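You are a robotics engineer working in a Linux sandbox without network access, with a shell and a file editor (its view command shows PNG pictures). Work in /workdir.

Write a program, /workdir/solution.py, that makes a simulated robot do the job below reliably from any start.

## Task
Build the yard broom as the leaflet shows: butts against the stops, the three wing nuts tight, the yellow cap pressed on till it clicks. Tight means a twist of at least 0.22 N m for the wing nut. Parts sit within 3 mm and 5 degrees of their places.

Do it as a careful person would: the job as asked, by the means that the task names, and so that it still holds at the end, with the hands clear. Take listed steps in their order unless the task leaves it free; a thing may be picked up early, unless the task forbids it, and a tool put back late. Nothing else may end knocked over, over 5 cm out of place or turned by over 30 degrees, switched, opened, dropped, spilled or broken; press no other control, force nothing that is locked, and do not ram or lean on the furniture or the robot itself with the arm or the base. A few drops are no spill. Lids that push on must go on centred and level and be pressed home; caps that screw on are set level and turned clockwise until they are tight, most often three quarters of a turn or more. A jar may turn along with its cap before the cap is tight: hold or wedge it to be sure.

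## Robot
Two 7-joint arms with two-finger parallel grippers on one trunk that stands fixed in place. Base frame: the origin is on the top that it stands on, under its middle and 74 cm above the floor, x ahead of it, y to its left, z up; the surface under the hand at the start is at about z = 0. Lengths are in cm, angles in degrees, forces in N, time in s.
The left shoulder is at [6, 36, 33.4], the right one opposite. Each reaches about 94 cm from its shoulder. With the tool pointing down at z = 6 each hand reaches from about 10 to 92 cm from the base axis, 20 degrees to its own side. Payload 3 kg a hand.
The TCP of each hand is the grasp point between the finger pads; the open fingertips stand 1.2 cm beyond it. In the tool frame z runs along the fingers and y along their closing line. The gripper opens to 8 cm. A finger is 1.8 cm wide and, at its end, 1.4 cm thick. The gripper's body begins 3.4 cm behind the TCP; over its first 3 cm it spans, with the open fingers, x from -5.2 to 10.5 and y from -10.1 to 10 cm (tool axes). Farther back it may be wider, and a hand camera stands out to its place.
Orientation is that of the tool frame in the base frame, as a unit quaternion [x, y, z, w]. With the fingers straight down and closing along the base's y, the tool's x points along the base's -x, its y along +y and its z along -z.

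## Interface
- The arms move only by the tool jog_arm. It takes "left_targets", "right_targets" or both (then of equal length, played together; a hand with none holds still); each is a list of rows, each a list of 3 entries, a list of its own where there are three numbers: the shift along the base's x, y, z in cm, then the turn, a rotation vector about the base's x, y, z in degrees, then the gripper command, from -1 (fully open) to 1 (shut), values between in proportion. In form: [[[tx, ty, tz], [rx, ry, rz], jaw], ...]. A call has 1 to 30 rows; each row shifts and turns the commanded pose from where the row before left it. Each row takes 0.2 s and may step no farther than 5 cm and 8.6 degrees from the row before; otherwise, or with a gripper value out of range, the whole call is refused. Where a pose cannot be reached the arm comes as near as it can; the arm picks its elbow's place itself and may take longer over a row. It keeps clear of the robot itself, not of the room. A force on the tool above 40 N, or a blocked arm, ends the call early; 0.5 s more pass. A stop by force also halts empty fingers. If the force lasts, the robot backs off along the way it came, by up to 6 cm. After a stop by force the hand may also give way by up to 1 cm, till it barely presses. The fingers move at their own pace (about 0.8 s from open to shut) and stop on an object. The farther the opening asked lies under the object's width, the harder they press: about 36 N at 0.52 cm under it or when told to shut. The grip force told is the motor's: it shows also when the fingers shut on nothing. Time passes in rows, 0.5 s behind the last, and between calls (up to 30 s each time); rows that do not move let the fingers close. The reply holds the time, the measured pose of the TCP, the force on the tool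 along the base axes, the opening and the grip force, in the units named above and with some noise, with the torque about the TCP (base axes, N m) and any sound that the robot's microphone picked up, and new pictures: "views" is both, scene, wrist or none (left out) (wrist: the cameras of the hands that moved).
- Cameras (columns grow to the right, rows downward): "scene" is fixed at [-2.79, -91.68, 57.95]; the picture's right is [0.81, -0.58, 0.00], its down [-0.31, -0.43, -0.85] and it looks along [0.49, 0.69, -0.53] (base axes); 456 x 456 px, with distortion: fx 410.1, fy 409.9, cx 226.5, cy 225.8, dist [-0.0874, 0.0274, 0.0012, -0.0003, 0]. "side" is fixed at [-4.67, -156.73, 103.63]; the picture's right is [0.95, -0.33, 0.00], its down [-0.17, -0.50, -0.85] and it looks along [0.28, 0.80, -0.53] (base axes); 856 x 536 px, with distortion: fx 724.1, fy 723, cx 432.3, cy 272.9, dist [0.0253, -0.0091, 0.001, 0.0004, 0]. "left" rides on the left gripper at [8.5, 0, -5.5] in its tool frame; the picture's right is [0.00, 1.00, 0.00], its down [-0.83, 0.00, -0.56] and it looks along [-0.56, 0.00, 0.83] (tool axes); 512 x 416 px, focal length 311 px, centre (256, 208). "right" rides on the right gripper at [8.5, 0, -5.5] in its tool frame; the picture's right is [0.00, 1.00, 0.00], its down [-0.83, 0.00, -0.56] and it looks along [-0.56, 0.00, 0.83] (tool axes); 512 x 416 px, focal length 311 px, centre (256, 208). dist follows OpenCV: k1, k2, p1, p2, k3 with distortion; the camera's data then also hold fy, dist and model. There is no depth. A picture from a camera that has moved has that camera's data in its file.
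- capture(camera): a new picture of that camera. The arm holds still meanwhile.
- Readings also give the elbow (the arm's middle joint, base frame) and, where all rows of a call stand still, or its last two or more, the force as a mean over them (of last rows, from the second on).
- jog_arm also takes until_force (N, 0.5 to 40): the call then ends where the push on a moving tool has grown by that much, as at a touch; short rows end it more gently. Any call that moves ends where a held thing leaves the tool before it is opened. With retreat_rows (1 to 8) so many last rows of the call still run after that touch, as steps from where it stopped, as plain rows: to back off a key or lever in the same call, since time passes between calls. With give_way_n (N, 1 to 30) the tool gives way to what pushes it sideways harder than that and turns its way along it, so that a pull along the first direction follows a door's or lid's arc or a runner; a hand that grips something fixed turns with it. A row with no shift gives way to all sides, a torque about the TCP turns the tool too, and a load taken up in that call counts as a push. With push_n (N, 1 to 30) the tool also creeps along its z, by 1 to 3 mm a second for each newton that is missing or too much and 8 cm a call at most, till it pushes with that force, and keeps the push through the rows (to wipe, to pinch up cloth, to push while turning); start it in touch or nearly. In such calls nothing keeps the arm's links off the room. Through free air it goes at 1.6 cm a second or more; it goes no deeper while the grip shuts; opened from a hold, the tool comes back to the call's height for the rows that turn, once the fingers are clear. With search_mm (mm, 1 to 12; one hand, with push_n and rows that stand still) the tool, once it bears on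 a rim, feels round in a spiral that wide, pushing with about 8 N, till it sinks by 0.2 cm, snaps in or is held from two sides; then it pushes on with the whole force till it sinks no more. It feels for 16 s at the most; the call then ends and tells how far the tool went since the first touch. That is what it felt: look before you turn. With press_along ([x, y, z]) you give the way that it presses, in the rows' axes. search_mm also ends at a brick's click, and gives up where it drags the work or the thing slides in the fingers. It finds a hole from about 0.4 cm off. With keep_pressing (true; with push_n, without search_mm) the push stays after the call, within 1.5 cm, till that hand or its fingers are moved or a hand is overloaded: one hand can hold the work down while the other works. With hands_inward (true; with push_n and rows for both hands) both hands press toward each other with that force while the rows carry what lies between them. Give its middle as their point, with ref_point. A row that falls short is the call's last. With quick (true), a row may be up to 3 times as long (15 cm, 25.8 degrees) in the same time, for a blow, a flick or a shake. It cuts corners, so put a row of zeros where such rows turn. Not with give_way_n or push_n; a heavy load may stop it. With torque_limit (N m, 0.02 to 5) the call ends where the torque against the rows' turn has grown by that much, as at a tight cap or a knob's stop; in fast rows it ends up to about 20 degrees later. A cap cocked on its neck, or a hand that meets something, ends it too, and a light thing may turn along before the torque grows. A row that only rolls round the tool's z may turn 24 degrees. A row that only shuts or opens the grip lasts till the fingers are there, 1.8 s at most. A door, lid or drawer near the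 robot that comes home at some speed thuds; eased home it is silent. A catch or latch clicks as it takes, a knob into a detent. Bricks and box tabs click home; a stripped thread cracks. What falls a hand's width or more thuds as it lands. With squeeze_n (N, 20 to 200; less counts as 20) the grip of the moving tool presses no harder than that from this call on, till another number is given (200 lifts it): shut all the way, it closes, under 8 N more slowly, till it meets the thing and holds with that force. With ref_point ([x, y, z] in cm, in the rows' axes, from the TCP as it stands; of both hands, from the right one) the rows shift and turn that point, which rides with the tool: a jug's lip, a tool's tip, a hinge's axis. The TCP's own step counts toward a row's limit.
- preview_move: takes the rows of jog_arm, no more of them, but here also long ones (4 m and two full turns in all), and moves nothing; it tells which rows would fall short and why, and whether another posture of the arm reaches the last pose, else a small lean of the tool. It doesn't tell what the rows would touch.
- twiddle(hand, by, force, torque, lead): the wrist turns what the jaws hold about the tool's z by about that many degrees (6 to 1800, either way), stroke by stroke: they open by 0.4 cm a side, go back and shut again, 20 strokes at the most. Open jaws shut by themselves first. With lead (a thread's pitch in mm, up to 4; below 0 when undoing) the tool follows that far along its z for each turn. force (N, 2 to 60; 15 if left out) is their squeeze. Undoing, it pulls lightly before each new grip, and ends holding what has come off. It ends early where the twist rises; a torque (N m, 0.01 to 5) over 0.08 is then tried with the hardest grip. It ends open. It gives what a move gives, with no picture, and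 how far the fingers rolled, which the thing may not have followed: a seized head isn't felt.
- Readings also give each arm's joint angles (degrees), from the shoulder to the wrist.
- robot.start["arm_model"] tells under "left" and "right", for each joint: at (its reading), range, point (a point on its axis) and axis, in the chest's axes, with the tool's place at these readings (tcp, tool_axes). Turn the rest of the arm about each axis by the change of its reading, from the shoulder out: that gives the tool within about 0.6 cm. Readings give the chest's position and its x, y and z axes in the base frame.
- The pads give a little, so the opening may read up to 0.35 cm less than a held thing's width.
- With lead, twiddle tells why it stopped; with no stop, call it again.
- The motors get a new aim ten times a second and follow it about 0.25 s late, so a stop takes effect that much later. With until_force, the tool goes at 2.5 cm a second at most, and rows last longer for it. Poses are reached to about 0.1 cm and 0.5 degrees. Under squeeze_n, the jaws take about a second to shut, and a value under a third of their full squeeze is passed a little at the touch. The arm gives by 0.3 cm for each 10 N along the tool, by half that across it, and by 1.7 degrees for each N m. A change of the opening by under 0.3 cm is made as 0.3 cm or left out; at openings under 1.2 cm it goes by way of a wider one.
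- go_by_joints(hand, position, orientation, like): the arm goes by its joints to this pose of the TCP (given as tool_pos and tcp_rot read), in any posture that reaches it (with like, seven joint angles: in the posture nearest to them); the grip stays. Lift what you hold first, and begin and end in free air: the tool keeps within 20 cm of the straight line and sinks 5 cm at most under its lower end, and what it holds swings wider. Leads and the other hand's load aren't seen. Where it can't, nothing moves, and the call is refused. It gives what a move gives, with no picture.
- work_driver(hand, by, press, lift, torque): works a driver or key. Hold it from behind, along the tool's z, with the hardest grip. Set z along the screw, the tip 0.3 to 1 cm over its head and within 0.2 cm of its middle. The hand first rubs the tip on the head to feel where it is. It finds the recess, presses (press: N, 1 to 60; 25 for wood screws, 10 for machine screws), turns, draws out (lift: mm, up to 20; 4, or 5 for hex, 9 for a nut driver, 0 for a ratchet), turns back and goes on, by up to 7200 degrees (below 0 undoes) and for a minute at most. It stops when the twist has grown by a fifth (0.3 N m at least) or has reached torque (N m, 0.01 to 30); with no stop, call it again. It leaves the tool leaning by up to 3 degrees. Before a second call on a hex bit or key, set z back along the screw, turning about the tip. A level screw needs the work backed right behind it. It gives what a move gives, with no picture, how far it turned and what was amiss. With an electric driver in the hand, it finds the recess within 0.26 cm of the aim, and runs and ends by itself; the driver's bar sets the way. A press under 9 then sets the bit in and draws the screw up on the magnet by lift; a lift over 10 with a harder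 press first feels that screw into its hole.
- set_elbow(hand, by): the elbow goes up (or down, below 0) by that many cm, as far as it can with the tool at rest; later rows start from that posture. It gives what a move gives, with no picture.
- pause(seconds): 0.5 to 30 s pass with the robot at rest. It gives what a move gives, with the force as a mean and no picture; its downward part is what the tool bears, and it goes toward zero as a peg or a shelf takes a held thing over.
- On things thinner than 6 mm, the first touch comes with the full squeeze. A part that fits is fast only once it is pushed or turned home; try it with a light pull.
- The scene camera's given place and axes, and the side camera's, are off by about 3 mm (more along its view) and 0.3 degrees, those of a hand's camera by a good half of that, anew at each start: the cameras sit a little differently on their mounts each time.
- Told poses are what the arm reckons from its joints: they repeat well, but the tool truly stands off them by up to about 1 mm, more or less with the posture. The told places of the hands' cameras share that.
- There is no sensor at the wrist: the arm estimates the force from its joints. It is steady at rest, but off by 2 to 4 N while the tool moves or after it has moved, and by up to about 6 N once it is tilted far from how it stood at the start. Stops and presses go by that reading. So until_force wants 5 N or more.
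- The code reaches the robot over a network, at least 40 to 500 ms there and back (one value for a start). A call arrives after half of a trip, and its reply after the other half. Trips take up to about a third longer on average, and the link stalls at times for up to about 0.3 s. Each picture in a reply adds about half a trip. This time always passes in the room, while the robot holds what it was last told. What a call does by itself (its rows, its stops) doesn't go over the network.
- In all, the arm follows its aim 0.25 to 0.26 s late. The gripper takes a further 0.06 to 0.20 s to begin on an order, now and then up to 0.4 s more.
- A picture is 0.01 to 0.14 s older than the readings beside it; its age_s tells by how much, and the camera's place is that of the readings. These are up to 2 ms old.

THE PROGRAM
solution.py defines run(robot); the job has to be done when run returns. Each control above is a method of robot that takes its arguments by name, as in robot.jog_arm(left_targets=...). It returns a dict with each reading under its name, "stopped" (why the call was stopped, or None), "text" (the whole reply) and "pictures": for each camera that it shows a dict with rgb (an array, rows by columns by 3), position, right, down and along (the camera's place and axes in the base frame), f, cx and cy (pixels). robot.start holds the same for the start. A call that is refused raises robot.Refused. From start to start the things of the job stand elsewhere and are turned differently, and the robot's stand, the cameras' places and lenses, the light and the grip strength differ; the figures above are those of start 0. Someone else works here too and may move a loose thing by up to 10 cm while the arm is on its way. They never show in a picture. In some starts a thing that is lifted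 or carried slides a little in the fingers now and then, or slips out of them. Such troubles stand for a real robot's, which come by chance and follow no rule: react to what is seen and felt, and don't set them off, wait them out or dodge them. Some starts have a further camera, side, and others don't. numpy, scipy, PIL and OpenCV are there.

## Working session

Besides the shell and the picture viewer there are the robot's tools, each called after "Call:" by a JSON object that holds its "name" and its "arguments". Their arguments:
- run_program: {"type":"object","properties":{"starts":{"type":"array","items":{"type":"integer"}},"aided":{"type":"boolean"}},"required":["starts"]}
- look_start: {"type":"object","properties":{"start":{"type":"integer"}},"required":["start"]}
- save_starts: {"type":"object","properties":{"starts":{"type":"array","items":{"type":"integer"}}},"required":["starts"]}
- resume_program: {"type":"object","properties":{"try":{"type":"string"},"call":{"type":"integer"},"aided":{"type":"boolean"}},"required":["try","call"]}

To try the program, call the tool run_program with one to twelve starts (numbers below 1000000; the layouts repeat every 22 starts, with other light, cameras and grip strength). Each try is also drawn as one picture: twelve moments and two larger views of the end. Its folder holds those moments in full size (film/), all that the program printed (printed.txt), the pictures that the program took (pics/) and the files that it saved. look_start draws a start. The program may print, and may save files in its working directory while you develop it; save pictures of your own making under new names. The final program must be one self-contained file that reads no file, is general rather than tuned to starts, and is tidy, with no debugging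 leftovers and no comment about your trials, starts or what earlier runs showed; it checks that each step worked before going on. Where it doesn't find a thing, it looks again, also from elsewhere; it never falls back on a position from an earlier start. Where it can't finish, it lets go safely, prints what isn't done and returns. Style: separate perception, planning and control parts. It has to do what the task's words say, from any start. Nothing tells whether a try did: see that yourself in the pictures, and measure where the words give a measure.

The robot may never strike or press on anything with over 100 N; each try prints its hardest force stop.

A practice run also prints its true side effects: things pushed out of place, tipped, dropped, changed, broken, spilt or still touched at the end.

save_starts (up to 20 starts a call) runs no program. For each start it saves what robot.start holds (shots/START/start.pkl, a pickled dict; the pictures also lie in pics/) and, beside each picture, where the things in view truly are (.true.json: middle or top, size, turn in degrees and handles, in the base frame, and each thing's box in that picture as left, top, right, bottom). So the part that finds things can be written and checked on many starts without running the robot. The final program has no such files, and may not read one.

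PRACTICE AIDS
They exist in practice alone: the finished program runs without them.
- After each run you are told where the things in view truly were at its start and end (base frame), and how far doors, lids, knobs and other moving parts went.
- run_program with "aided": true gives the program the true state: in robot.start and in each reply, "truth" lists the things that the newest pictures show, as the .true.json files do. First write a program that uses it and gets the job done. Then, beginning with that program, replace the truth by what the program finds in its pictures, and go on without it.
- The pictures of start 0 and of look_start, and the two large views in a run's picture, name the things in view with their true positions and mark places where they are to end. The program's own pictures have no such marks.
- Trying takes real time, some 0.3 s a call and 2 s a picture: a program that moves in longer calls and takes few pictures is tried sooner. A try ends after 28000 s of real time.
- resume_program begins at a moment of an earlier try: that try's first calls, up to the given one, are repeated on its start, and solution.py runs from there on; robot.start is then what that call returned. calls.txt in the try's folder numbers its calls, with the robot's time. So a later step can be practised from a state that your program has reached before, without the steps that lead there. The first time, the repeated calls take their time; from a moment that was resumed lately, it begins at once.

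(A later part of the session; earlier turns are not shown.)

```bash
cd /workdir && cat src/p60*.py
```

```text
class Handler:
    """Finds, takes, carries and sets down things with both hands, and checks each of these."""

    def __init__(self, robot):
        start = robot.start
        arms = [Arm(side, start["arm_model"][side], start["chest position"]) for side in ("left", "right")]
        self.robot, self.hands, self.shop = robot, [Hand(robot, arm) for arm in arms], Workshop(arms)
        self.together = False

    def hand(self, arm):
        return self.hands[self.shop.arms.index(arm)]

    def other(self, hand):
        return self.hands[1 - self.hands.index(hand)]

    def travel(self, hand, goal, then=()):
        """Bring a hand to a stance by a clear route, from which it can also go on through those of then."""
        load = moved(hand.held, balls(hand.load.kind.solids)) if hand.load else None
        other = self.other(hand)
        routes = self.shop.routes(hand.arm, hand.stance, goal, hand.opening, load, self.shop.obstacles(hand.load),
                                  other.arm.barrier(other.stance))
        for route in itertools.islice(routes, 8):
            if hand.reaches([*route, *then]):
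                hand.follow(route, 3.5 if hand.load else 4.8)
                return
        self.shop.refused.append((hand.arm, [goal, *then][-1]))
        raise NoWay(f"the {hand.side} hand has no clear way")

    def park(self, hand):
        if np.linalg.norm(hand.tool.p - hand.arm.parking[:3]) > 2.0:
            self.travel(hand, hand.arm.parking)

    def bring(self, hand, goal, then=()):
        """Travel, with the other hand out of the way unless the two work together."""
        if not self.together:
            self.park(self.other(hand))
        self.travel(hand, goal, then)

    def bring_to_any(self, hand, goals):
        for goal in goals:
            with contextlib.suppress(NoWay):
                return self.bring(hand, goal)
        raise NoWay(f"the {hand.side} hand has no clear way")

    def survey(self, tour):
        """Pictures of the table from high up, as near these places as the arms get, with the cameras calibrated."""
        pictures = {hand: [] for hand in self.hands}
        for side, x, y, pitch, roll in tour:
            hand = self.hands[side]
            with contextlib.suppress(Trouble):
                hand.follow([np.array([x, y, 36, 0, pitch, roll], float)], 4.8)
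            if pitch < -20:
                pictures[hand].append(hand.picture())
        for hand in self.hands:
            calibrate(hand.camera, pictures[hand], hand.width)
        return [View(picture, hand.camera, hand.width) for hand in self.hands for picture in pictures[hand]]

    def look_down(self, point, height, hand=None):
        """A view from as nearly over a point, and at this height, as can be had: by this hand, or else by either."""
        for z, shift in itertools.product(sorted({height, 22, 28}, key=lambda z: abs(z - height)), (0, -5, 5, -9)):
            eye = np.array([point[0] + shift, point[1], z])
            for each in [hand] if hand else sorted(self.hands, key=lambda h: abs(np.linalg.norm(eye - h.arm.shoulder) - 48)):
                each.opening = 8.0
                with contextlib.suppress(NoWay):
                    self.bring_to_any(each, self.shop.viewpoints(each.arm, eye, each.stance)[:3])
                    return each.look()
        raise NoWay("no hand can look there")

    def sightings(self, kind, views, examined, near=None):
        """The poses at which these views show things of a kind that are not yet accounted for.

        Washers and nuts show only as specks from afar, so each new speck gets a close look, the nearest first.
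        """
        shop = self.shop
        if kind not in SMALL_PARTS:
            yield from (pose for pose in kind.find(views) if shop.is_new(kind, pose))
            return
        spots = find_specks(views, shop.vacant) + find_blots(views, shop.one(COVER).pose)
        for spot in spots if near is None else sorted(spots, key=lambda spot: np.linalg.norm(spot - near)):
            if shop.is_new(kind, Pose(spot)) and all(np.linalg.norm((spot - other)[:2]) > 2.0 for other in examined):
                examined.append(spot)
                with contextlib.suppress(NoWay):
                    view = self.look_down(spot, 17)
                    fits = [kind.find(spot, floor, [view]) for floor in shop.floors(spot)]
                    log('speck', spot, [(fp(fit.pose), round(fit.share, 2)) for fit in fits])
                    yield from (pose for pose in good(fits, 0.6 if kind is WASHER else 0.5)[:1] if shop.is_new(kind, pose))

    def search(self, kind, near):
        """What might be a thing that is looked for: over a place, round about that, and then all over the table."""
        about = [near + 12 * level(yaw) for yaw in (90, 270, 0, 180)]
        far = sorted(self.shop.lookouts(), key=lambda spot: np.linalg.norm(spot - near[:2]))
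        views, examined = [], []
        for point, height in [(near, 24)] * (kind in SMALL_PARTS) + [(point, 36) for point in [near, *about, *far]]:
            with contextlib.suppress(NoWay):
                views.append(self.look_down(point, height))
                yield from self.sightings(kind, views[-3:], examined, near)
        raise Trouble(f"a {kind.name} is not to be found")

    def gauge(self, thing):
        """Measure, from two sides, the height and the tilt of a thing that lies on top of others."""
        aside = 6 * (thing.pose.R[:, 0] + thing.pose.R[:, 1])
        with contextlib.suppress(NoWay):
            views = [self.look_down(thing.middle + side * aside, 28) for side in (1, -1)]
            fit = fit_fallen(thing.kind.shape, thing.pose, views, middle_of(thing.kind))
            log('gauged', fp(thing.pose), '->', fp(fit.pose), round(fit.share, 2))
            if fit.share > 0.35:
                thing.pose = fit.pose

    def find_again(self, thing):
        """Find a thing that is lost. It may lie on top of others, or have fallen into a seat."""
        shop, kind = self.shop, thing.kind
        before = thing.pose = kind.rest(thing.pose)
        thing.seat, thing.lost = None, True
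        try:
            for pose in self.search(kind, thing.middle):
                log('found', kind.name, fp(pose))
                reversed_ = kind is GRIP and pose.R[:, 0] @ before.R[:, 0] < 0 and not is_upright(pose, 0)
                thing.pose = half_turned(pose, GRIP_LENGTH) if reversed_ else pose
                if (kind not in (*SMALL_PARTS, CAP) and not is_upright(pose, 0)
                        and (lowest(thing.body) > 0.3 or not is_level(pose) or shop.obstacles(thing).near(thing.body, -0.2))):
                    self.gauge(thing)
                if shop.is_new(kind, thing.pose):
                    break
                thing.pose = before
        except Trouble:
            thing.pose = before
            raise
        thing.roll *= np.linalg.norm(thing.pose.p - before.p) < 1.0
        thing.seat, thing.lost = shop.seat_at(kind, thing.pose), False
        if thing.seat:
            thing.pose = shop.site @ thing.seat
        else:
            thing.home, thing.half_turns = False, 0

    def refit(self, thing, view):
        """Correct a thing's pose from a close view; tell whether it is still there."""
        fit = fit_again(thing.kind, thing.pose, self.shop.floors(thing.middle), view)
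        log('refit', thing.kind.name, fp(thing.pose), '->', fp(fit.pose), round(fit.share, 2), round(fit.ends, 2))
        there = fit.share > (0.35 if thing.kind is COVER and thing.seat else 0.45)
        if there:
            thing.pose = fit.pose
        return there

    def top_view(self, hand, thing):
        """A view of a thing from where the hand is or, if that is too slanting to measure by, from above."""
        if unit((hand.tool @ CAMERA_MOUNT).p - thing.middle)[2] < 0.6 and not is_upright(thing.pose, 0):
            with contextlib.suppress(NoWay):
                return self.look_down(thing.middle, 17, hand)
        return hand.look()

    def confirm(self, thing, view):
        if not self.refit(thing, view):
            thing.lost = True
            raise Trouble(f"the {thing.kind.name} is not where it was")

    def reach_for(self, hand, thing, grasp):
        """Look at a thing from close by, and bring the fingers down to their place on it."""
        hand.opening, before = grasp.opening, thing.pose
        goal = hand.arm.stance(thing.pose @ grasp.tool)
        self.bring(hand, backed(goal, HOVER, grasp.peek), [backed(goal, HOVER), goal])
        if grasp.opening:
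            view = self.top_view(hand, thing) if abs(goal[4]) > 15 else hand.look()
            self.confirm(thing, view)
            if thing.kind is HANDLE and grasp.peek:
                thing.pose, thing.roll = on_its_hole(thing.pose, view)
                log('ROLL', thing.roll)
                if abs(thing.roll) > MOST_ROLL:
                    thing.lost = True
                    raise Trouble("the hole of the handle does not face up")
        body = moved(thing.pose @ grasp.tool, gripper_balls(round(grasp.opening, 1)))
        if thing.pose.R[:, 2] @ before.R[:, 2] < 0.97 or not thing.seat and self.shop.obstacles(thing).near(body, -0.1):
            raise Trouble(f"the {thing.kind.name} does not lie as it did")
        hand.opening, goal = grasp.opening, hand.arm.stance(thing.pose @ grasp.tool)
        along = stance_axes(goal)[:, 2]
        if abs(goal[4] - hand.stance[4]) > 5 or abs(goal[3] - hand.stance[3]) > 10:
            self.travel(hand, backed(goal, HOVER), [goal])
        hand.move(backed(goal, HOVER), backed(goal, LIFT))
        hand.settle(backed(goal, LIFT), 0.06 if thing.kind in SMALL_PARTS else 0.12)
        depth = hand.tool.p[2] - goal[2] + grasp.touch * (0.4 if grasp.opening else 1.0)
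        met = hand.feel(along * depth / -along[2], 8.0, 0.5 if grasp.opening else 0.15)
        if met and hand.tool.p[2] > goal[2] + (0.3 if grasp.opening else 1.0):
            self.fail_at(hand, thing, f"the fingers met something over the {thing.kind.name}")

    def fail_at(self, hand, thing, message):
        """Give up this way of getting at a thing, and have the thing looked for anew."""
        self.shop.refused.append((hand.arm, hand.stance))
        thing.lost = not thing.seat
        raise Trouble(message)

    def seize(self, hand, thing, grasp):
        self.reach_for(hand, thing, grasp)
        hand.shut()
        log('width', hand.width, 'expected', grasp.width)
        if not hand.grips(grasp.width):
            self.fail_at(hand, thing, f"the fingers missed the {thing.kind.name}")

    def take(self, way):
        thing, hand, grasp = way.thing, self.hand(way.arm), way.grasp
        self.seize(hand, thing, grasp)
        hand.grasp, hand.source = grasp, thing.pose
        off = (hand.tool.inv() @ thing.pose @ grasp.tool).p
        hand.hold(thing, grasp.tool.inv().shifted(off * (1, 0, 1)) @ Pose(R=turn(thing.roll * bool(grasp.peek) * EX)))
        hand.seen = hand.held
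        if thing.kind is BUNDLE and grasp.peek or thing.kind in (GRIP, CAP) and way.seat:
            hand.seen = self.see_load(hand)
        hand.withdraw()
        return hand

    def see_load(self, hand):
        """How the load sits in the fingers, by the hand's camera."""
        kind = hand.load.kind
        slack = (0.5, 0.05, 0.15, {HANDLE.name: 8, COVER.name: 2}.get(kind.name, 0.3), 1.0 if kind is BUNDLE else 3.0, 0.5)
        view = hand.look()
        fit = max((fit_pose(kind.shape, hand.load.pose.shifted(shift * hand.tool.R[:, 0]), [view], slack,
                            (9, 6, 4, 3, 2, 1.5), hand.tool) for shift in (0, 0.25, -0.25, 0.5, -0.5, 0.8, -0.8)),
                  key=lambda fit: fit.share + 0.3 * fit.ends - 0.25 * np.linalg.norm((hand.tool @ hand.seen).p - fit.pose.p))
        held = hand.tool.inv() @ fit.pose
        change = held @ hand.held.inv()
        log('in hand', kind.name, change.p, turn_vector(change.R), round(fit.share, 2), round(fit.ends, 2))
        if fit.share < 0.3 or not hand.grips(hand.grasp.width):
            raise Trouble(f"the {kind.name} is not in the fingers as it was taken")
        return held

    def check_load(self, hand):
        """Allow for what the load has slid in the fingers; tell by how much it has turned.

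        One picture does not tell which way a small part has slid, so that has to be put back and taken anew.
        """
        seen = self.see_load(hand)
        change = seen @ hand.seen.inv()
        turned = np.linalg.norm(turn_vector(change.R))
        if hand.load.kind not in SMALL_PARTS:
            hand.seen = seen
            hand.hold(hand.load, change @ hand.held)
        elif np.linalg.norm(seen.p - hand.seen.p) > 0.25 or turned > 6.0:
            raise Trouble(f"the {hand.load.kind.name} has slid in the fingers")
        return turned

    def set_down(self, hand, target, resting):
        """Let the load go at a target, and see whether it has come to rest as foreseen."""
        thing, goal = hand.load, hand.arm.stance(target @ hand.grasp.tool)
        self.bring(hand, backed(raised(goal, LIFT), HOVER - LIFT), [goal])
        hand.move(raised(goal, LIFT), raised(goal, 1.5), step=2.5)
        hand.sink(goal[2])
        hand.open(hand.grasp.opening)
        thing.pose = resting
        hand.move(backed(hand.stance, LIFT), backed(hand.stance, HOVER), step=2.5)
        if not self.refit(thing, self.top_view(hand, thing)):
            self.find_again(thing)

    def drag(self, way):
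        """Pull a thing along under the shut fingers, and see where it has got to."""
        thing, hand, shift = way.thing, self.hand(way.arm), way.target.p - way.thing.pose.p
        self.reach_for(hand, thing, way.grasp)
        self.shop.refused.append((hand.arm, hand.stance))
        thing.pose, thing.lost, thing.roll = way.target, True, 0.0
        hand.jog([hand.row(shift / 15)] * 15, push_n=6)
        hand.withdraw()
        self.find_again(thing)

    def transfer(self, way):
        if way.grasp.opening:
            self.set_down(self.take(way), way.target, way.thing.kind.rest(way.target))
        else:
            self.drag(way)

    def free_hands(self):
        """Put back what the hands hold, unless it is in its seat, and draw them off."""
        self.together = False
        for hand in self.hands:
            hand.jog([hand.row()])
            if hand.load and (hand.load.seat or not hand.grips(hand.grasp.width)):
                hand.load.lost, hand.load = not hand.load.seat, None
            if not hand.load and hand.opening < hand.width + 0.3:
                hand.open(min(hand.width + 1.2, 8.0))
            if hand.tool.p[2] < 12:
                hand.withdraw()
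        for hand in self.hands:
            if hand.load:
                self.set_down(hand, hand.source, hand.source)

    def find_broom(self):
        """Look for the broom's head round where it was."""
        head = self.shop.head()
        view = self.look_down(head.middle, 36)
        poses = [head.pose @ Pose.flat(0, 0, 0, yaw) for yaw in range(-21, 22, 3)]
        head.pose, = search_pose(head.kind.shape, poses, [view], level_shifts(10.5, 0.3), 2.5)
        self.sight_broom(view)

    def sight_broom(self, view):
        head = self.shop.head()
        self.confirm(head, view)
        self.shop.set_site(rests_level(0)(head.pose))

    def recover(self):
        """Free the hands and find what was lost. Parts that are fast in the broom are found with it."""
        self.free_hands()
        fast = [t for t in self.shop.parts if t.lost and t.seat and t.kind not in (BUNDLE, *SMALL_PARTS)]
        if fast and self.shop.fitted(BUNDLE):
            self.find_broom()
            for thing in fast:
                thing.lost = False
        lost = [thing for thing in self.shop.parts if thing.lost]
        for thing in lost:
            thing.seat = None
        for thing in lost:
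            self.find_again(thing)

    def stand_down(self):
        """Leave nothing in the hands, and take them out of the way. What cannot be put back is lowered where it is."""
        with contextlib.suppress(Trouble, self.robot.Refused):
            self.free_hands()
        for hand in self.hands:
            with contextlib.suppress(Trouble, self.robot.Refused):
                if hand.load:
                    hand.sink(hand.tool.p[2] - lowest(hand.load.body))
                    hand.open(hand.grasp.opening)
                    hand.withdraw()
                if hand.arm.parking is not None:
                    self.park(hand)
```

```bash
cd /workdir && sed -n 1,270p src/p70*.py
```

```text
# ======================================================================================
# The job
# ======================================================================================

# Half turns that bring a started nut near its washer, and the twist (N m) that it is tightened with.
RUN_DOWN, TWIST = 9, 0.45
# The pushes that are tried in turn on a part that is not yet home.
PRESSES = (22, 30, 38)


class Job(Handler):
    """The steps of the leaflet."""

    def __init__(self, robot):
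        super().__init__(robot)
        self.butts_home = self.tight = self.finished = False

    def take_stock(self):
        """Find the fixtures and all the parts."""
        shop, views = self.shop, []
        left, right = (hand.tool.p[1] for hand in self.hands)
        for shift in (0, -5, 4):
            views += self.survey(survey_tour(left, right, shift))
            trays, leaflets, bundles = find_trays(views), find_leaflets(views), find_bundles(views)
            if trays and leaflets and len(bundles) > 4:
                break
        else:
            raise Trouble("the work place is not to be recognised")
        shop.furnish(trays[0], leaflets[0], find_wall(views, trays[0].p[1] + 35),
                     np.median([pose(BUNDLE_LENGTH * EX)[1] for pose in bundles]))
        shop.parts += [Thing(WASHER, trays[0] @ Pose(rest)) for rest in WASHERS_ON_TRAY]
        for kind, count, _ in sorted(STEPS, key=lambda step: step[0] is NUT):
            for pose in itertools.islice(self.sightings(kind, views, []), count - len(shop.all(kind))):
                shop.parts.append(Thing(kind, pose))
            while len(shop.all(kind)) < count:
                shop.parts.append(Thing(kind, next(self.search(kind, trays[0].p))))
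        for t in shop.parts + shop.fixtures: log('stock', t.kind.name, fp(t.pose))
        dump_shop(shop)
        shop.choose_site()

    def place_shell(self, way):
        self.transfer(way)
        shell = way.thing
        off = self.shop.site.inv() @ shell.pose
        if np.linalg.norm(off.p) > 1.0 or abs(off.yaw) > 3.0:
            raise Trouble("the shell is not where the broom is to be built")
        shell.seat = way.seat
        self.shop.set_site(shell.pose)

    def butt_gaps(self, hand=None):
        """How far each bundle in the shell is from its stop. One that a look from right above misses counts as lost."""
        gaps = dict.fromkeys(self.shop.fitted(BUNDLE))

        def measure(point, height):
            view = self.look_down(point, height, hand)
            self.sight_broom(view)
            gaps.update({bundle: butt_gap(bundle.pose, view) for bundle, gap in gaps.items() if gap is None})
            log('SEATS', [None if o is None else round(float(o), 2) for o in gaps.values()])

        measure(np.mean([bundle.pose(2.5 * EX) for bundle in gaps], axis=0), 22)
        for bundle in gaps:
            if gaps[bundle] is None:
                measure(bundle.pose(4 * EX), 19)
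                bundle.lost = gaps[bundle] is None
        if None in gaps.values():
            raise Trouble("a bundle does not lie in its groove")
        return list(gaps.values())

    def lay_bundle(self, way):
        """Drop a bundle into its groove, a little short of the stop; the fingers stay above its neighbours."""
        hand = self.take(way)
        release = way.target @ Pose((0.5, 0, 0.95), turn(-3 * EY))
        self.bring(hand, raised(hand.placing(release), 5))
        self.check_load(hand)
        hand.move(raised(hand.placing(release), 1.5))
        hand.settle(raised(hand.placing(release), 1.5))
        hand.sink(hand.placing(release)[2], step=0.5)
        self.leave(hand, way, hand.width + 0.9)
        self.butts_home = False
        self.butt_gaps(hand)

    def leave(self, hand, way, opening):
        """Let a thing go in its seat."""
        hand.open(opening)
        way.thing.seat, way.thing.pose = way.seat, self.shop.site @ way.seat
        hand.withdraw()

    def close_gaps(self):
        """Slide the shell under the bundles till all the butts are against the stops."""
        shop, shell, hand = self.shop, self.shop.one(SHELL), None
        for _ in range(3):
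            gap = max(self.butt_gaps(hand))
            if gap < 0.15:
                self.butts_home = True
                return
            picks = shop.picks(shell, shell.pose, without=[thing for thing in shop.parts if thing.seat])
            if not picks:
                break
            arm, grasp = min(picks, key=lambda pick: pick[1].cost)
            hand = self.hand(arm)
            self.seize(hand, shell, grasp)
            start = hand.tool.p
            hand.feel(-(gap + 0.3) * shell.pose.R[:, 0], 15, 0.2)
            hand.open(grasp.opening)
            shop.set_site(shell.pose.shifted((hand.tool.p - start) * (1, 1, 0)))
            hand.withdraw()
        raise Trouble("the butts do not come up to the stops")

    def thread(self, way):
        """Put the bar, the handle or the cover on its studs."""
        shop, thing, seat, hand = self.shop, way.thing, way.seat, self.hand(way.arm)
        studs = {BAR.name: STUDS[:2], HANDLE.name: STUDS[2:], COVER.name: STUDS}[thing.kind.name]
        rise = STUD_TOP - lowest(moved(seat, balls(thing.kind.solids)))
        holes = seat.inv()(studs + (STUD_TOP - rise) * EZ)
        hand.opening = 8.0
        self.bring(hand, raised(way.arm.stance(way.target @ way.grasp.tool), rise + 4))
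        self.sight_broom(hand.look())
        self.take(way)

        def over(height):
            return hand.placing((shop.site @ seat).shifted(height * EZ))

        self.bring(hand, over(rise + 2.0))
        self.check_load(hand)
        for _ in range(4):
            hand.move(over(rise + 0.5))
            self.check_load(hand)
            hand.settle(over(rise + 0.35), 0.045, hand.held(holes))
            if not hand.sink(over(rise - 1.0)[2], step=0.15) and self.check_load(hand) < 1.5:
                break
            hand.move(raised(hand.stance, 2.0))
        else:
            raise Trouble(f"the {thing.kind.name} does not go on its studs")
        hand.sink(over(0)[2], step=0.2)
        log('seated', (shop.site.inv() @ thing.pose).p)
        self.leave(hand, way, hand.width + 1.0)
        if not self.refit(thing, hand.look()) or not lies_at(thing.kind, thing.pose, shop.site @ seat):
            thing.seat, thing.lost = None, True
            raise Trouble(f"the {thing.kind.name} does not sit on its studs")
        log('off', fp((shop.site @ seat).inv() @ thing.pose))
        thing.pose = shop.site @ seat

    def sight_stud(self, hand, seat, yaw):
        """Where a stud stands, as this hand sees it from straight above, and that view. Its washer marks it best."""
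        shop = self.shop
        self.bring_to_any(hand, [backed(np.r_[shop.site(seat.p)[:2], STUD_TOP, yaw + spin, 0, 0], 6.0, -6.3)
                                 for spin in (0, -45, 45, -90, -135, -180)])
        view = hand.look()
        self.sight_broom(view)
        ringed = all(np.linalg.norm(free.p - seat.p) > 1.0 for free in shop.free_seats(WASHER))
        point = shop.site(seat.p) if ringed else np.r_[shop.site(seat.p)[:2], STUD_TOP]
        fit = fit_from_above(ring_shape if ringed else stud_shape, point, view)
        log('stud', fit.pose.p - point, round(fit.share, 2), round(fit.ends, 2))
        return (fit.pose.p if fit.share > 0.55 else point)[:2], view

    def start_on_stud(self, way, yaw):
        """Take a washer or a nut, and slip it over the end of its stud."""
        hand, underside = self.take(way), way.thing.kind.solids[0].low[2]
        for attempt in range(4):
            spot, _ = self.sight_stud(hand, way.seat, yaw)

            def over(height):
                axes = turn(wrap(yaw - hand.stance[3]) * EZ) @ rests_level(0)(hand.load.pose).R
                return hand.placing(Pose((*spot, STUD_TOP - underside + height), axes))

            hand.move(raised(over(1.0), 2.0), over(1.0))
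            self.check_load(hand)
            hand.settle(over(0.3), 0.04, [hand.held.p])
            hand.sink(over(-0.9)[2], 7.0, 0.1)
            if hand.tool.p[2] > over(-0.5)[2]:
                hand.jog([hand.row()] * 2, push_n=5, **({"search_mm": 3} if attempt else {}))
            log('depth', hand.tool.p[2] - over(0)[2])
            if hand.tool.p[2] < over(-0.5)[2]:
                return hand
            hand.move(raised(hand.stance, 1.5))
        raise Trouble(f"the {way.thing.kind.name} does not go on its stud")

    def fit_washer(self, way):
        hand, washer = self.start_on_stud(way, way.arm.stance(way.target @ way.grasp.tool)[3]), way.thing
        self.leave(hand, way, way.grasp.opening)
        fit = fit_from_above(ring_shape, washer.pose.p, hand.look())
        log('ring', fit.pose.p - washer.pose.p, fit.share)
        if fit.share < 0.45 or np.linalg.norm(fit.pose.p - washer.pose.p) > 0.6:
            washer.lost = True
            raise Trouble("the washer does not lie on its stud")

    def grip_nut(self, hand, nut, stance):
        """Shut the fingers on the boss of a nut that is on its stud."""
        hand.move(stance)
        hand.settle(stance, 0.08)
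        hand.shut()
        if not hand.grips(2 * BOSS_RADIUS):
            nut.lost = hand.width < 2 * BOSS_RADIUS
            raise Trouble("the fingers missed the wing nut on its stud")

    def come_to_nut(self, hand, nut):
        """Look how a nut stands on its stud, and take it with room for a stroke; tell the stance for that."""
        middle, hand.opening = hand.arm.mid_yaw(nut.pose.p), WING_CLEARANCE
        spot, view = self.sight_stud(hand, nut.seat, middle + 45)
        yaw = middle + 60 + wrap(wing_yaw((*spot, nut.seat.p[2]), view) - middle - 60, 180)
        stance = np.r_[spot, nut.seat.p[2] + NUT_GRIP, yaw, 0, 0]
        self.travel(hand, raised(stance, LIFT + 1), [stance])
        self.grip_nut(hand, nut, stance)
        return stance

    def swing_back(self, hand, nut, stance):
        """Let the nut go, and take it again half a turn back."""
        hand.opening, hand.load = WING_CLEARANCE, None
        hand.jog([hand.row()] + [hand.row(spin=22.5 * EZ)] * 8)
        self.grip_nut(hand, nut, np.r_[stance[:3], hand.stance[3], 0, 0])

    def fit_nut(self, way):
        hand, nut = self.start_on_stud(way, way.arm.mid_yaw(way.target.p) + 90), way.thing
        nut.seat = way.seat
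        log('nut starts at', nut.pose.p[2])
        self.run_down(hand, nut, np.r_[nut.pose.p[:2], nut.seat.p[2] + NUT_GRIP])

    def resume_nut(self, nut):
        hand = self.hand((self.shop.turners(nut.seat) or self.shop.team()[1:])[0])
        self.run_down(hand, nut, self.come_to_nut(hand, nut))

    def run_down(self, hand, nut, stance):
        """Run the nut in the fingers down till just over its washer. Tight before the others are down, it would tip the cover."""
        while not nut.home:
            resists = hand.stroke(15, **({"torque_limit": 0.35} if nut.half_turns else {"push_n": 5}))
            nut.home, nut.half_turns = resists and nut.half_turns > 0 or nut.half_turns >= RUN_DOWN, nut.half_turns + 1
            if not nut.home:
                self.swing_back(hand, nut, stance)
        hand.open(WING_CLEARANCE)
        nut.pose = self.shop.site @ nut.seat
        hand.withdraw()

    def hold_broom(self, kind):
        """Take hold of the broom by its cover, its handle or its grip; tell the hand."""
        arm, grasp = self.shop.steadying(kind)
        self.seize(self.hand(arm), self.shop.one(kind), grasp)
        if kind is COVER:
            self.shop.set_site(rests_level(0)(self.shop.one(COVER).pose))
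        self.together = True
        return self.hand(arm)

    def slide_back(self, way):
        """Slide the broom along the table to where it was to be built."""
        shop, hand = self.shop, self.hand(way.arm)
        self.seize(hand, way.thing, way.grasp)
        held = hand.tool.inv() @ rests_level(0)(way.thing.pose)
        goal = hand.arm.stance(shop.planned @ held.inv())
        hand.jog(hand.rows([goal], 1.0, 2.5)[:30], until_force=20)
        shop.set_site(rests_level(0)(hand.tool @ held))
        shop.planned = shop.site
        hand.open(way.grasp.opening)
        hand.withdraw()

    def follow_holder(self, hand):
        """The hand that holds the head gives way to the pushes of this one, and the broom goes with it."""
        holder = self.other(hand)
        before = holder.tool.p
        holder.read(max(hand.reply, holder.reply, key=lambda reply: reply["clock"]))
        self.shop.set_site(self.shop.site.shifted((holder.tool.p - before) * (1, 1, 0)))

    def straighten(self):
        """The handle has play in its channel: swing it into line with the head. Tell whether it is."""
        shop, gain, askew = self.shop, 0.5, 0.0
        for attempt in range(4):
            view = self.look_down(shop.site(9 * EX), 34)
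            self.sight_broom(view)
            before, askew = askew, handle_swing(shop.site, view)
            gain *= 1.0 if not before else 0.5 if askew / before < 0 else 1.5
```

```bash
cd /workdir && sed -n 270,530p src/p70*.py
```

```text
            gain *= 1.0 if not before else 0.5 if askew / before < 0 else 1.5
            log('ASKEW', askew)
            shop.swing_handle(askew)
            if abs(askew) < 0.5 or attempt == 3:
                return abs(askew) < 0.5
            self.hold_broom(COVER)
            hand = self.hold_broom(GRIP if shop.fitted(GRIP) else HANDLE)
            arm = (hand.tool.p - shop.site(STUDS[2])) * (1, 1, 0)
            hand.push(np.cross(EZ, arm) * -np.radians(askew) * gain, 15, 0.15)
            hand.jog([hand.row()] * 2)
            self.free_hands()

    def turn_tight(self, hand, nut):
        """Turn a nut till it resists; tell how far the hand turned for that."""
        stance = self.come_to_nut(hand, nut)
        for strokes in range(2 * RUN_DOWN):
            if hand.stroke(7, torque_limit=TWIST):
                break
            self.swing_back(hand, nut, stance)
        else:
            raise Trouble("a wing nut does not grow tight")
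        log('tight after', strokes, stance[3] - hand.stance[3], hand.moment, hand.width, fp(self.shop.site))
        turned = stance[3] - hand.stance[3] + 180 * strokes
        hand.open(WING_CLEARANCE)
        hand.withdraw()
        return turned

    def tighten(self):
        """Go round the nuts till none gives. The fingers of the other hand stand either side of the handle, lest the broom turn.

        The fingers slip round a tight nut by some 35 degrees, till they meet its wings.
        """
        shop = self.shop
        self.straighten()
        arm, grasp = shop.straddling()
        self.reach_for(self.hand(arm), shop.one(HANDLE), grasp)
        hand, self.together = self.other(self.hand(arm)), True
        nuts = sorted(shop.fitted(NUT), key=lambda nut: -nut.seat.p[0])
        for lap in range(5):
            if max([self.turn_tight(hand, nut) for nut in nuts]) < 70 and lap:
                self.tight = True
                return self.free_hands()
        raise Trouble("the wing nuts do not stay tight")

    def sight_spigot(self, views):
        """Correct the handle's pose from views of its end; tell whether they show it."""
        handle = self.shop.one(HANDLE)
        fit = fit_spigot(handle.pose, views)
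        log('spigot', fp(handle.pose @ Pose(HANDLE_LENGTH * EX)), '->', fp(fit.pose @ Pose(HANDLE_LENGTH * EX)), round(fit.share, 2), round(fit.ends, 2), 'in head', fp(self.shop.site.inv() @ fit.pose))
        if fit.share > 0.47:
            self.shop.correct(handle, fit.pose)
        return fit.share > 0.47

    def before_spigot(self, hand, distance, height=0.0, aside=0.0):
        """The stance that holds the load in line with the handle, its mouth this far from the handle's end."""
        handle = self.shop.one(HANDLE).pose
        axes = tool_pose((0, 0, 0), handle.yaw).R @ hand.held.R
        axes = swing(axes[:, 0], handle.R[:, 0]) @ axes
        return hand.placing(Pose(handle((HANDLE_LENGTH + distance, aside, 0)) + height * EZ, axes))

    def line_up(self, hand, height):
        """Look at the handle's end from two sides, and bring the mouth of the load just before it."""
        self.follow_holder(hand)
        hand.move(self.before_spigot(hand, 1.2, 4.0))
        for distance, rise in ((0.0, 4.0), (-0.8, 5.5), (1.0, 5.5)):
            views = []
            for aside in (-2.0, 2.0):
                hand.move(self.before_spigot(hand, distance, rise, aside))
                views.append(hand.look())
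            if self.sight_spigot(views):
                break
        else:
            raise Trouble("the end of the handle does not show")
        self.check_load(hand)
        hand.move(self.before_spigot(hand, 1.0, 3.5))
        hand.settle(self.before_spigot(hand, 0.7, 0.6), 0.06, [hand.held.p])
        hand.sink(self.before_spigot(hand, 0.7, height)[2], step=0.15)

    def start_on_handle(self, hand):
        """Slip the mouth of the load over the handle's end. Where it butts, twist it, or try higher and lower."""
        handle = self.shop.one(HANDLE)
        for height in (0, 0.13, -0.13, 0.26, -0.26, 0, 0.4, -0.4):
            self.line_up(hand, height)
            inward, hand.clicked = -handle.pose.R[:, 0], False
            hand.feel((1.2 - self.depth(hand)) * inward, 8.0, 0.1)
            log('started', height, self.depth(hand), handle.pose.inv()(hand.load.pose.p), hand.force)
            if self.depth(hand) < 0.9:
                hand.jog([hand.row(spin=angle * inward) for angle in (4, -4, -4, 4) * 2], push_n=7, press_along=inward.tolist())
                log('twisted', self.depth(hand), handle.pose.inv()(hand.load.pose.p), hand.force); hand.look()
            if self.depth(hand) > 0.9:
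                return
            hand.move(hand.stance + np.r_[-2.0 * inward, 0, 0, 0])
        raise Trouble(f"the {hand.load.kind.name} does not go on the handle")

    def depth(self, hand):
        """How far the mouth of the load has gone past the handle's end."""
        self.follow_holder(hand)
        return HANDLE_LENGTH - self.shop.one(HANDLE).pose.inv()(hand.load.pose.p)[0]

    def push_on(self, way):
        """Push the grip or the cap onto the handle while the other hand holds the head."""
        thing, hand = way.thing, self.take(way)
        self.bring(hand, self.before_spigot(hand, 1.2, 4.0))
        self.together = True
        self.hold_broom(COVER)
        self.start_on_handle(hand)
        inward, length = -self.shop.one(HANDLE).pose.R[:, 0], HANDLE_LENGTH - along_handle(thing.kind)
        left = length - self.depth(hand)
        thing.seat = way.seat
        goal = hand.tool.p + left * inward
        hand.feel((left + 0.2) * inward, 10, 0.45)
        if thing.kind is GRIP:
            hand.push(((goal - hand.tool.p) @ inward + 1.0) * inward, 20, 0.15)
        log('pushed', (goal - hand.tool.p) @ inward, hand.force, hand.reply.get('heard'))
        hand.open(way.grasp.opening)
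        hand.withdraw()
        self.press_home(hand, thing)

    def way_to_go(self, hand, thing):
        """How far the grip or the cap is from home."""
        handle, home = self.shop.one(HANDLE), along_handle(thing.kind)
        self.follow_holder(hand)
        if thing.kind is GRIP:
            view = self.look_down(handle.pose(28 * EX), 22, hand)
            self.sight_spigot([view])
            mouth = (home + grip_gap(handle.pose, view)) * EX
        else:
            fit = fit_cap(handle.pose, self.look_down(handle.pose(31 * EX), 20, hand))
            log('on handle', fp(fit.pose), round(fit.share, 2), round(fit.ends, 2))
            mouth = handle.pose.inv()(fit.pose.p) if fit.share > 0.4 else (HANDLE_LENGTH + 1) * EX
        log('to go', thing.kind.name, mouth - home * EX)
        if not self.shop.seat_on_handle(thing.kind, handle.pose @ Pose(mouth)):
            thing.seat, thing.lost = None, True
            raise Trouble(f"the {thing.kind.name} is not on the handle")
        self.shop.correct(thing, handle.pose @ Pose(mouth))
        return mouth[0] - home

    def press_home(self, hand, thing):
        """Press the grip till it is seen to be home, the cap till it clicks; ever harder, the other hand holding the head."""
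        if not self.together:
            self.hold_broom(COVER)
        for force in (*PRESSES, None):
            left = self.way_to_go(hand, thing)
            if thing.kind is CAP and not (force or hand.clicked) and left < 0.5:
                print("The cap is pressed home as hard as can be, but no click was heard.")
                hand.clicked = True
            thing.home = left < 0.25 if thing.kind is GRIP else hand.clicked
            if thing.home:
                return self.free_hands()
            if force:
                (self.press_grip if thing.kind is GRIP else self.press_cap)(hand, thing, left, force)
        raise Trouble(f"the {thing.kind.name} does not go home")

    def press_grip(self, hand, grip, left, force):
        self.seize(hand, grip, grip_grasps(grip.pose)[0])
        hand.push(-(left + force / 15) * grip.pose.R[:, 0], force, 0.45)
        hand.open(hand.width + 1.5)
        hand.withdraw()

    def press_cap(self, hand, cap, left, force):
        """The cap would slide in the fingers, so the shut fingers push on its loop. Both arms give under the push."""
        hand.opening, inward = 0.0, -cap.pose.R[:, 0] * (1, 1, 0)
        start = hand.arm.stance(tool_pose((*cap.pose((CAP_LENGTH + 1.5) * EX)[:2], FINGERTIP + 0.6), cap.pose.yaw))
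        self.travel(hand, raised(start, LIFT + 1), [start])
        hand.settle(raised(start, LIFT), 0.1)
        if hand.sink(start[2], 8.0, 0.5):
            raise Trouble("the fingers met something behind the cap")
        hand.push((left + 0.7 + force / 14) * inward, force, 0.1)
        log('pressed', force, hand.tool.p - start[:3], hand.force, hand.reply.get('heard'))
        hand.move(start)
        hand.withdraw()

    def finish(self):
        if not self.straighten():
            print("The handle stays a little out of line with the head.")
        self.finished = True

    def advance(self):
        """Do the next thing that the job calls for."""
        shop = self.shop
        if not shop.site:
            return self.take_stock()
        if not shop.loose(BUNDLE) and not self.butts_home:
            return self.close_gaps()
        way = shop.way_back()
        if way:
            return self.slide_back(way)
        for thing in self.started():
            return self.resume_nut(thing) if thing.kind is NUT else self.press_home(self.hand(shop.team()[0]), thing)
        if not shop.loose(NUT) and not self.tight:
            return self.tighten()
        if not shop.loose(CAP):
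            return self.finish()
        way = shop.next_move()
        log('NEXT', way.thing.kind.name, way.arm.side, 'IN' if way.seat else 'aside' if way.grasp.opening else 'DRAG', way.arm.stance(way.thing.pose @ way.grasp.tool), way.arm.stance(way.target @ way.grasp.tool), fp(way.target))
        fit = {SHELL.name: self.place_shell, BUNDLE.name: self.lay_bundle, WASHER.name: self.fit_washer,
               NUT.name: self.fit_nut, GRIP.name: self.push_on, CAP.name: self.push_on}.get(way.thing.kind.name, self.thread)
        return fit(way) if way.seat else self.transfer(way)

    def recover(self):
        """Whatever went wrong may have jolted the bundles, so they are checked anew while they show."""
        super().recover()
        shop = self.shop
        if not shop.fitted(BAR) and shop.site and not shop.in_the_way(moved(shop.site, balls(HEAD_ROOM.solids)), 0.0):
            self.butts_home = False

    def started(self):
        """The parts that are on the broom but have yet to be brought home."""
        return [thing for kind in (NUT, GRIP, CAP) for thing in self.shop.fitted(kind) if not thing.home]

    def progress(self):
        return sum(bool(thing.seat) + thing.home for thing in self.shop.parts) + bool(self.shop.site) + self.butts_home + self.tight

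    def undone(self):
        """What remains to be done, in words."""
        counts = [(count - len(self.shop.fitted(kind)), kind.name) for kind, count, _ in STEPS]
        return ([f"{count} {name} to fit" for count, name in counts if count]
                + [f"a {thing.kind.name} to bring home" for thing in self.started()]
                + ["butts to bring to the stops"] * (not self.butts_home) + ["wing nuts to tighten"] * (not self.tight)
                + ["handle to set straight"] * (not self.finished))

    def work(self, until=lambda: False):
        """Go on till the job is done, setting things right after each trouble. Give up where nothing comes of that."""
        best, steps, troubles, troubled = 0, 0, 0, False
        while self.undone() and not until():
            try:
                if troubled:
                    self.recover()
                troubled = False
                self.advance()
            except (Trouble, self.robot.Refused) as trouble:
                log('TROUBLE', trouble); traceback.print_exc(file=_log)
                troubled, troubles = True, troubles + 1
                if troubles >= MOST_TROUBLES:
                    raise Trouble(str(trouble))
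            steps += 1
            if self.progress() > best:
                best, steps, troubles = self.progress(), 0, 0
                self.shop.refused.clear()
                checkpoint(self)
            elif steps > MOST_MOVES / 2:
                raise Trouble("moving things about leads nowhere")


def run(robot):
    job = Job(robot)
    try:
        job.work()
    except Trouble as trouble:
        print(f"Stopped: {trouble}.")
    job.stand_down()
    print(f"Not done: {', '.join(job.undone())}." if job.undone() else "The broom is built.")
```

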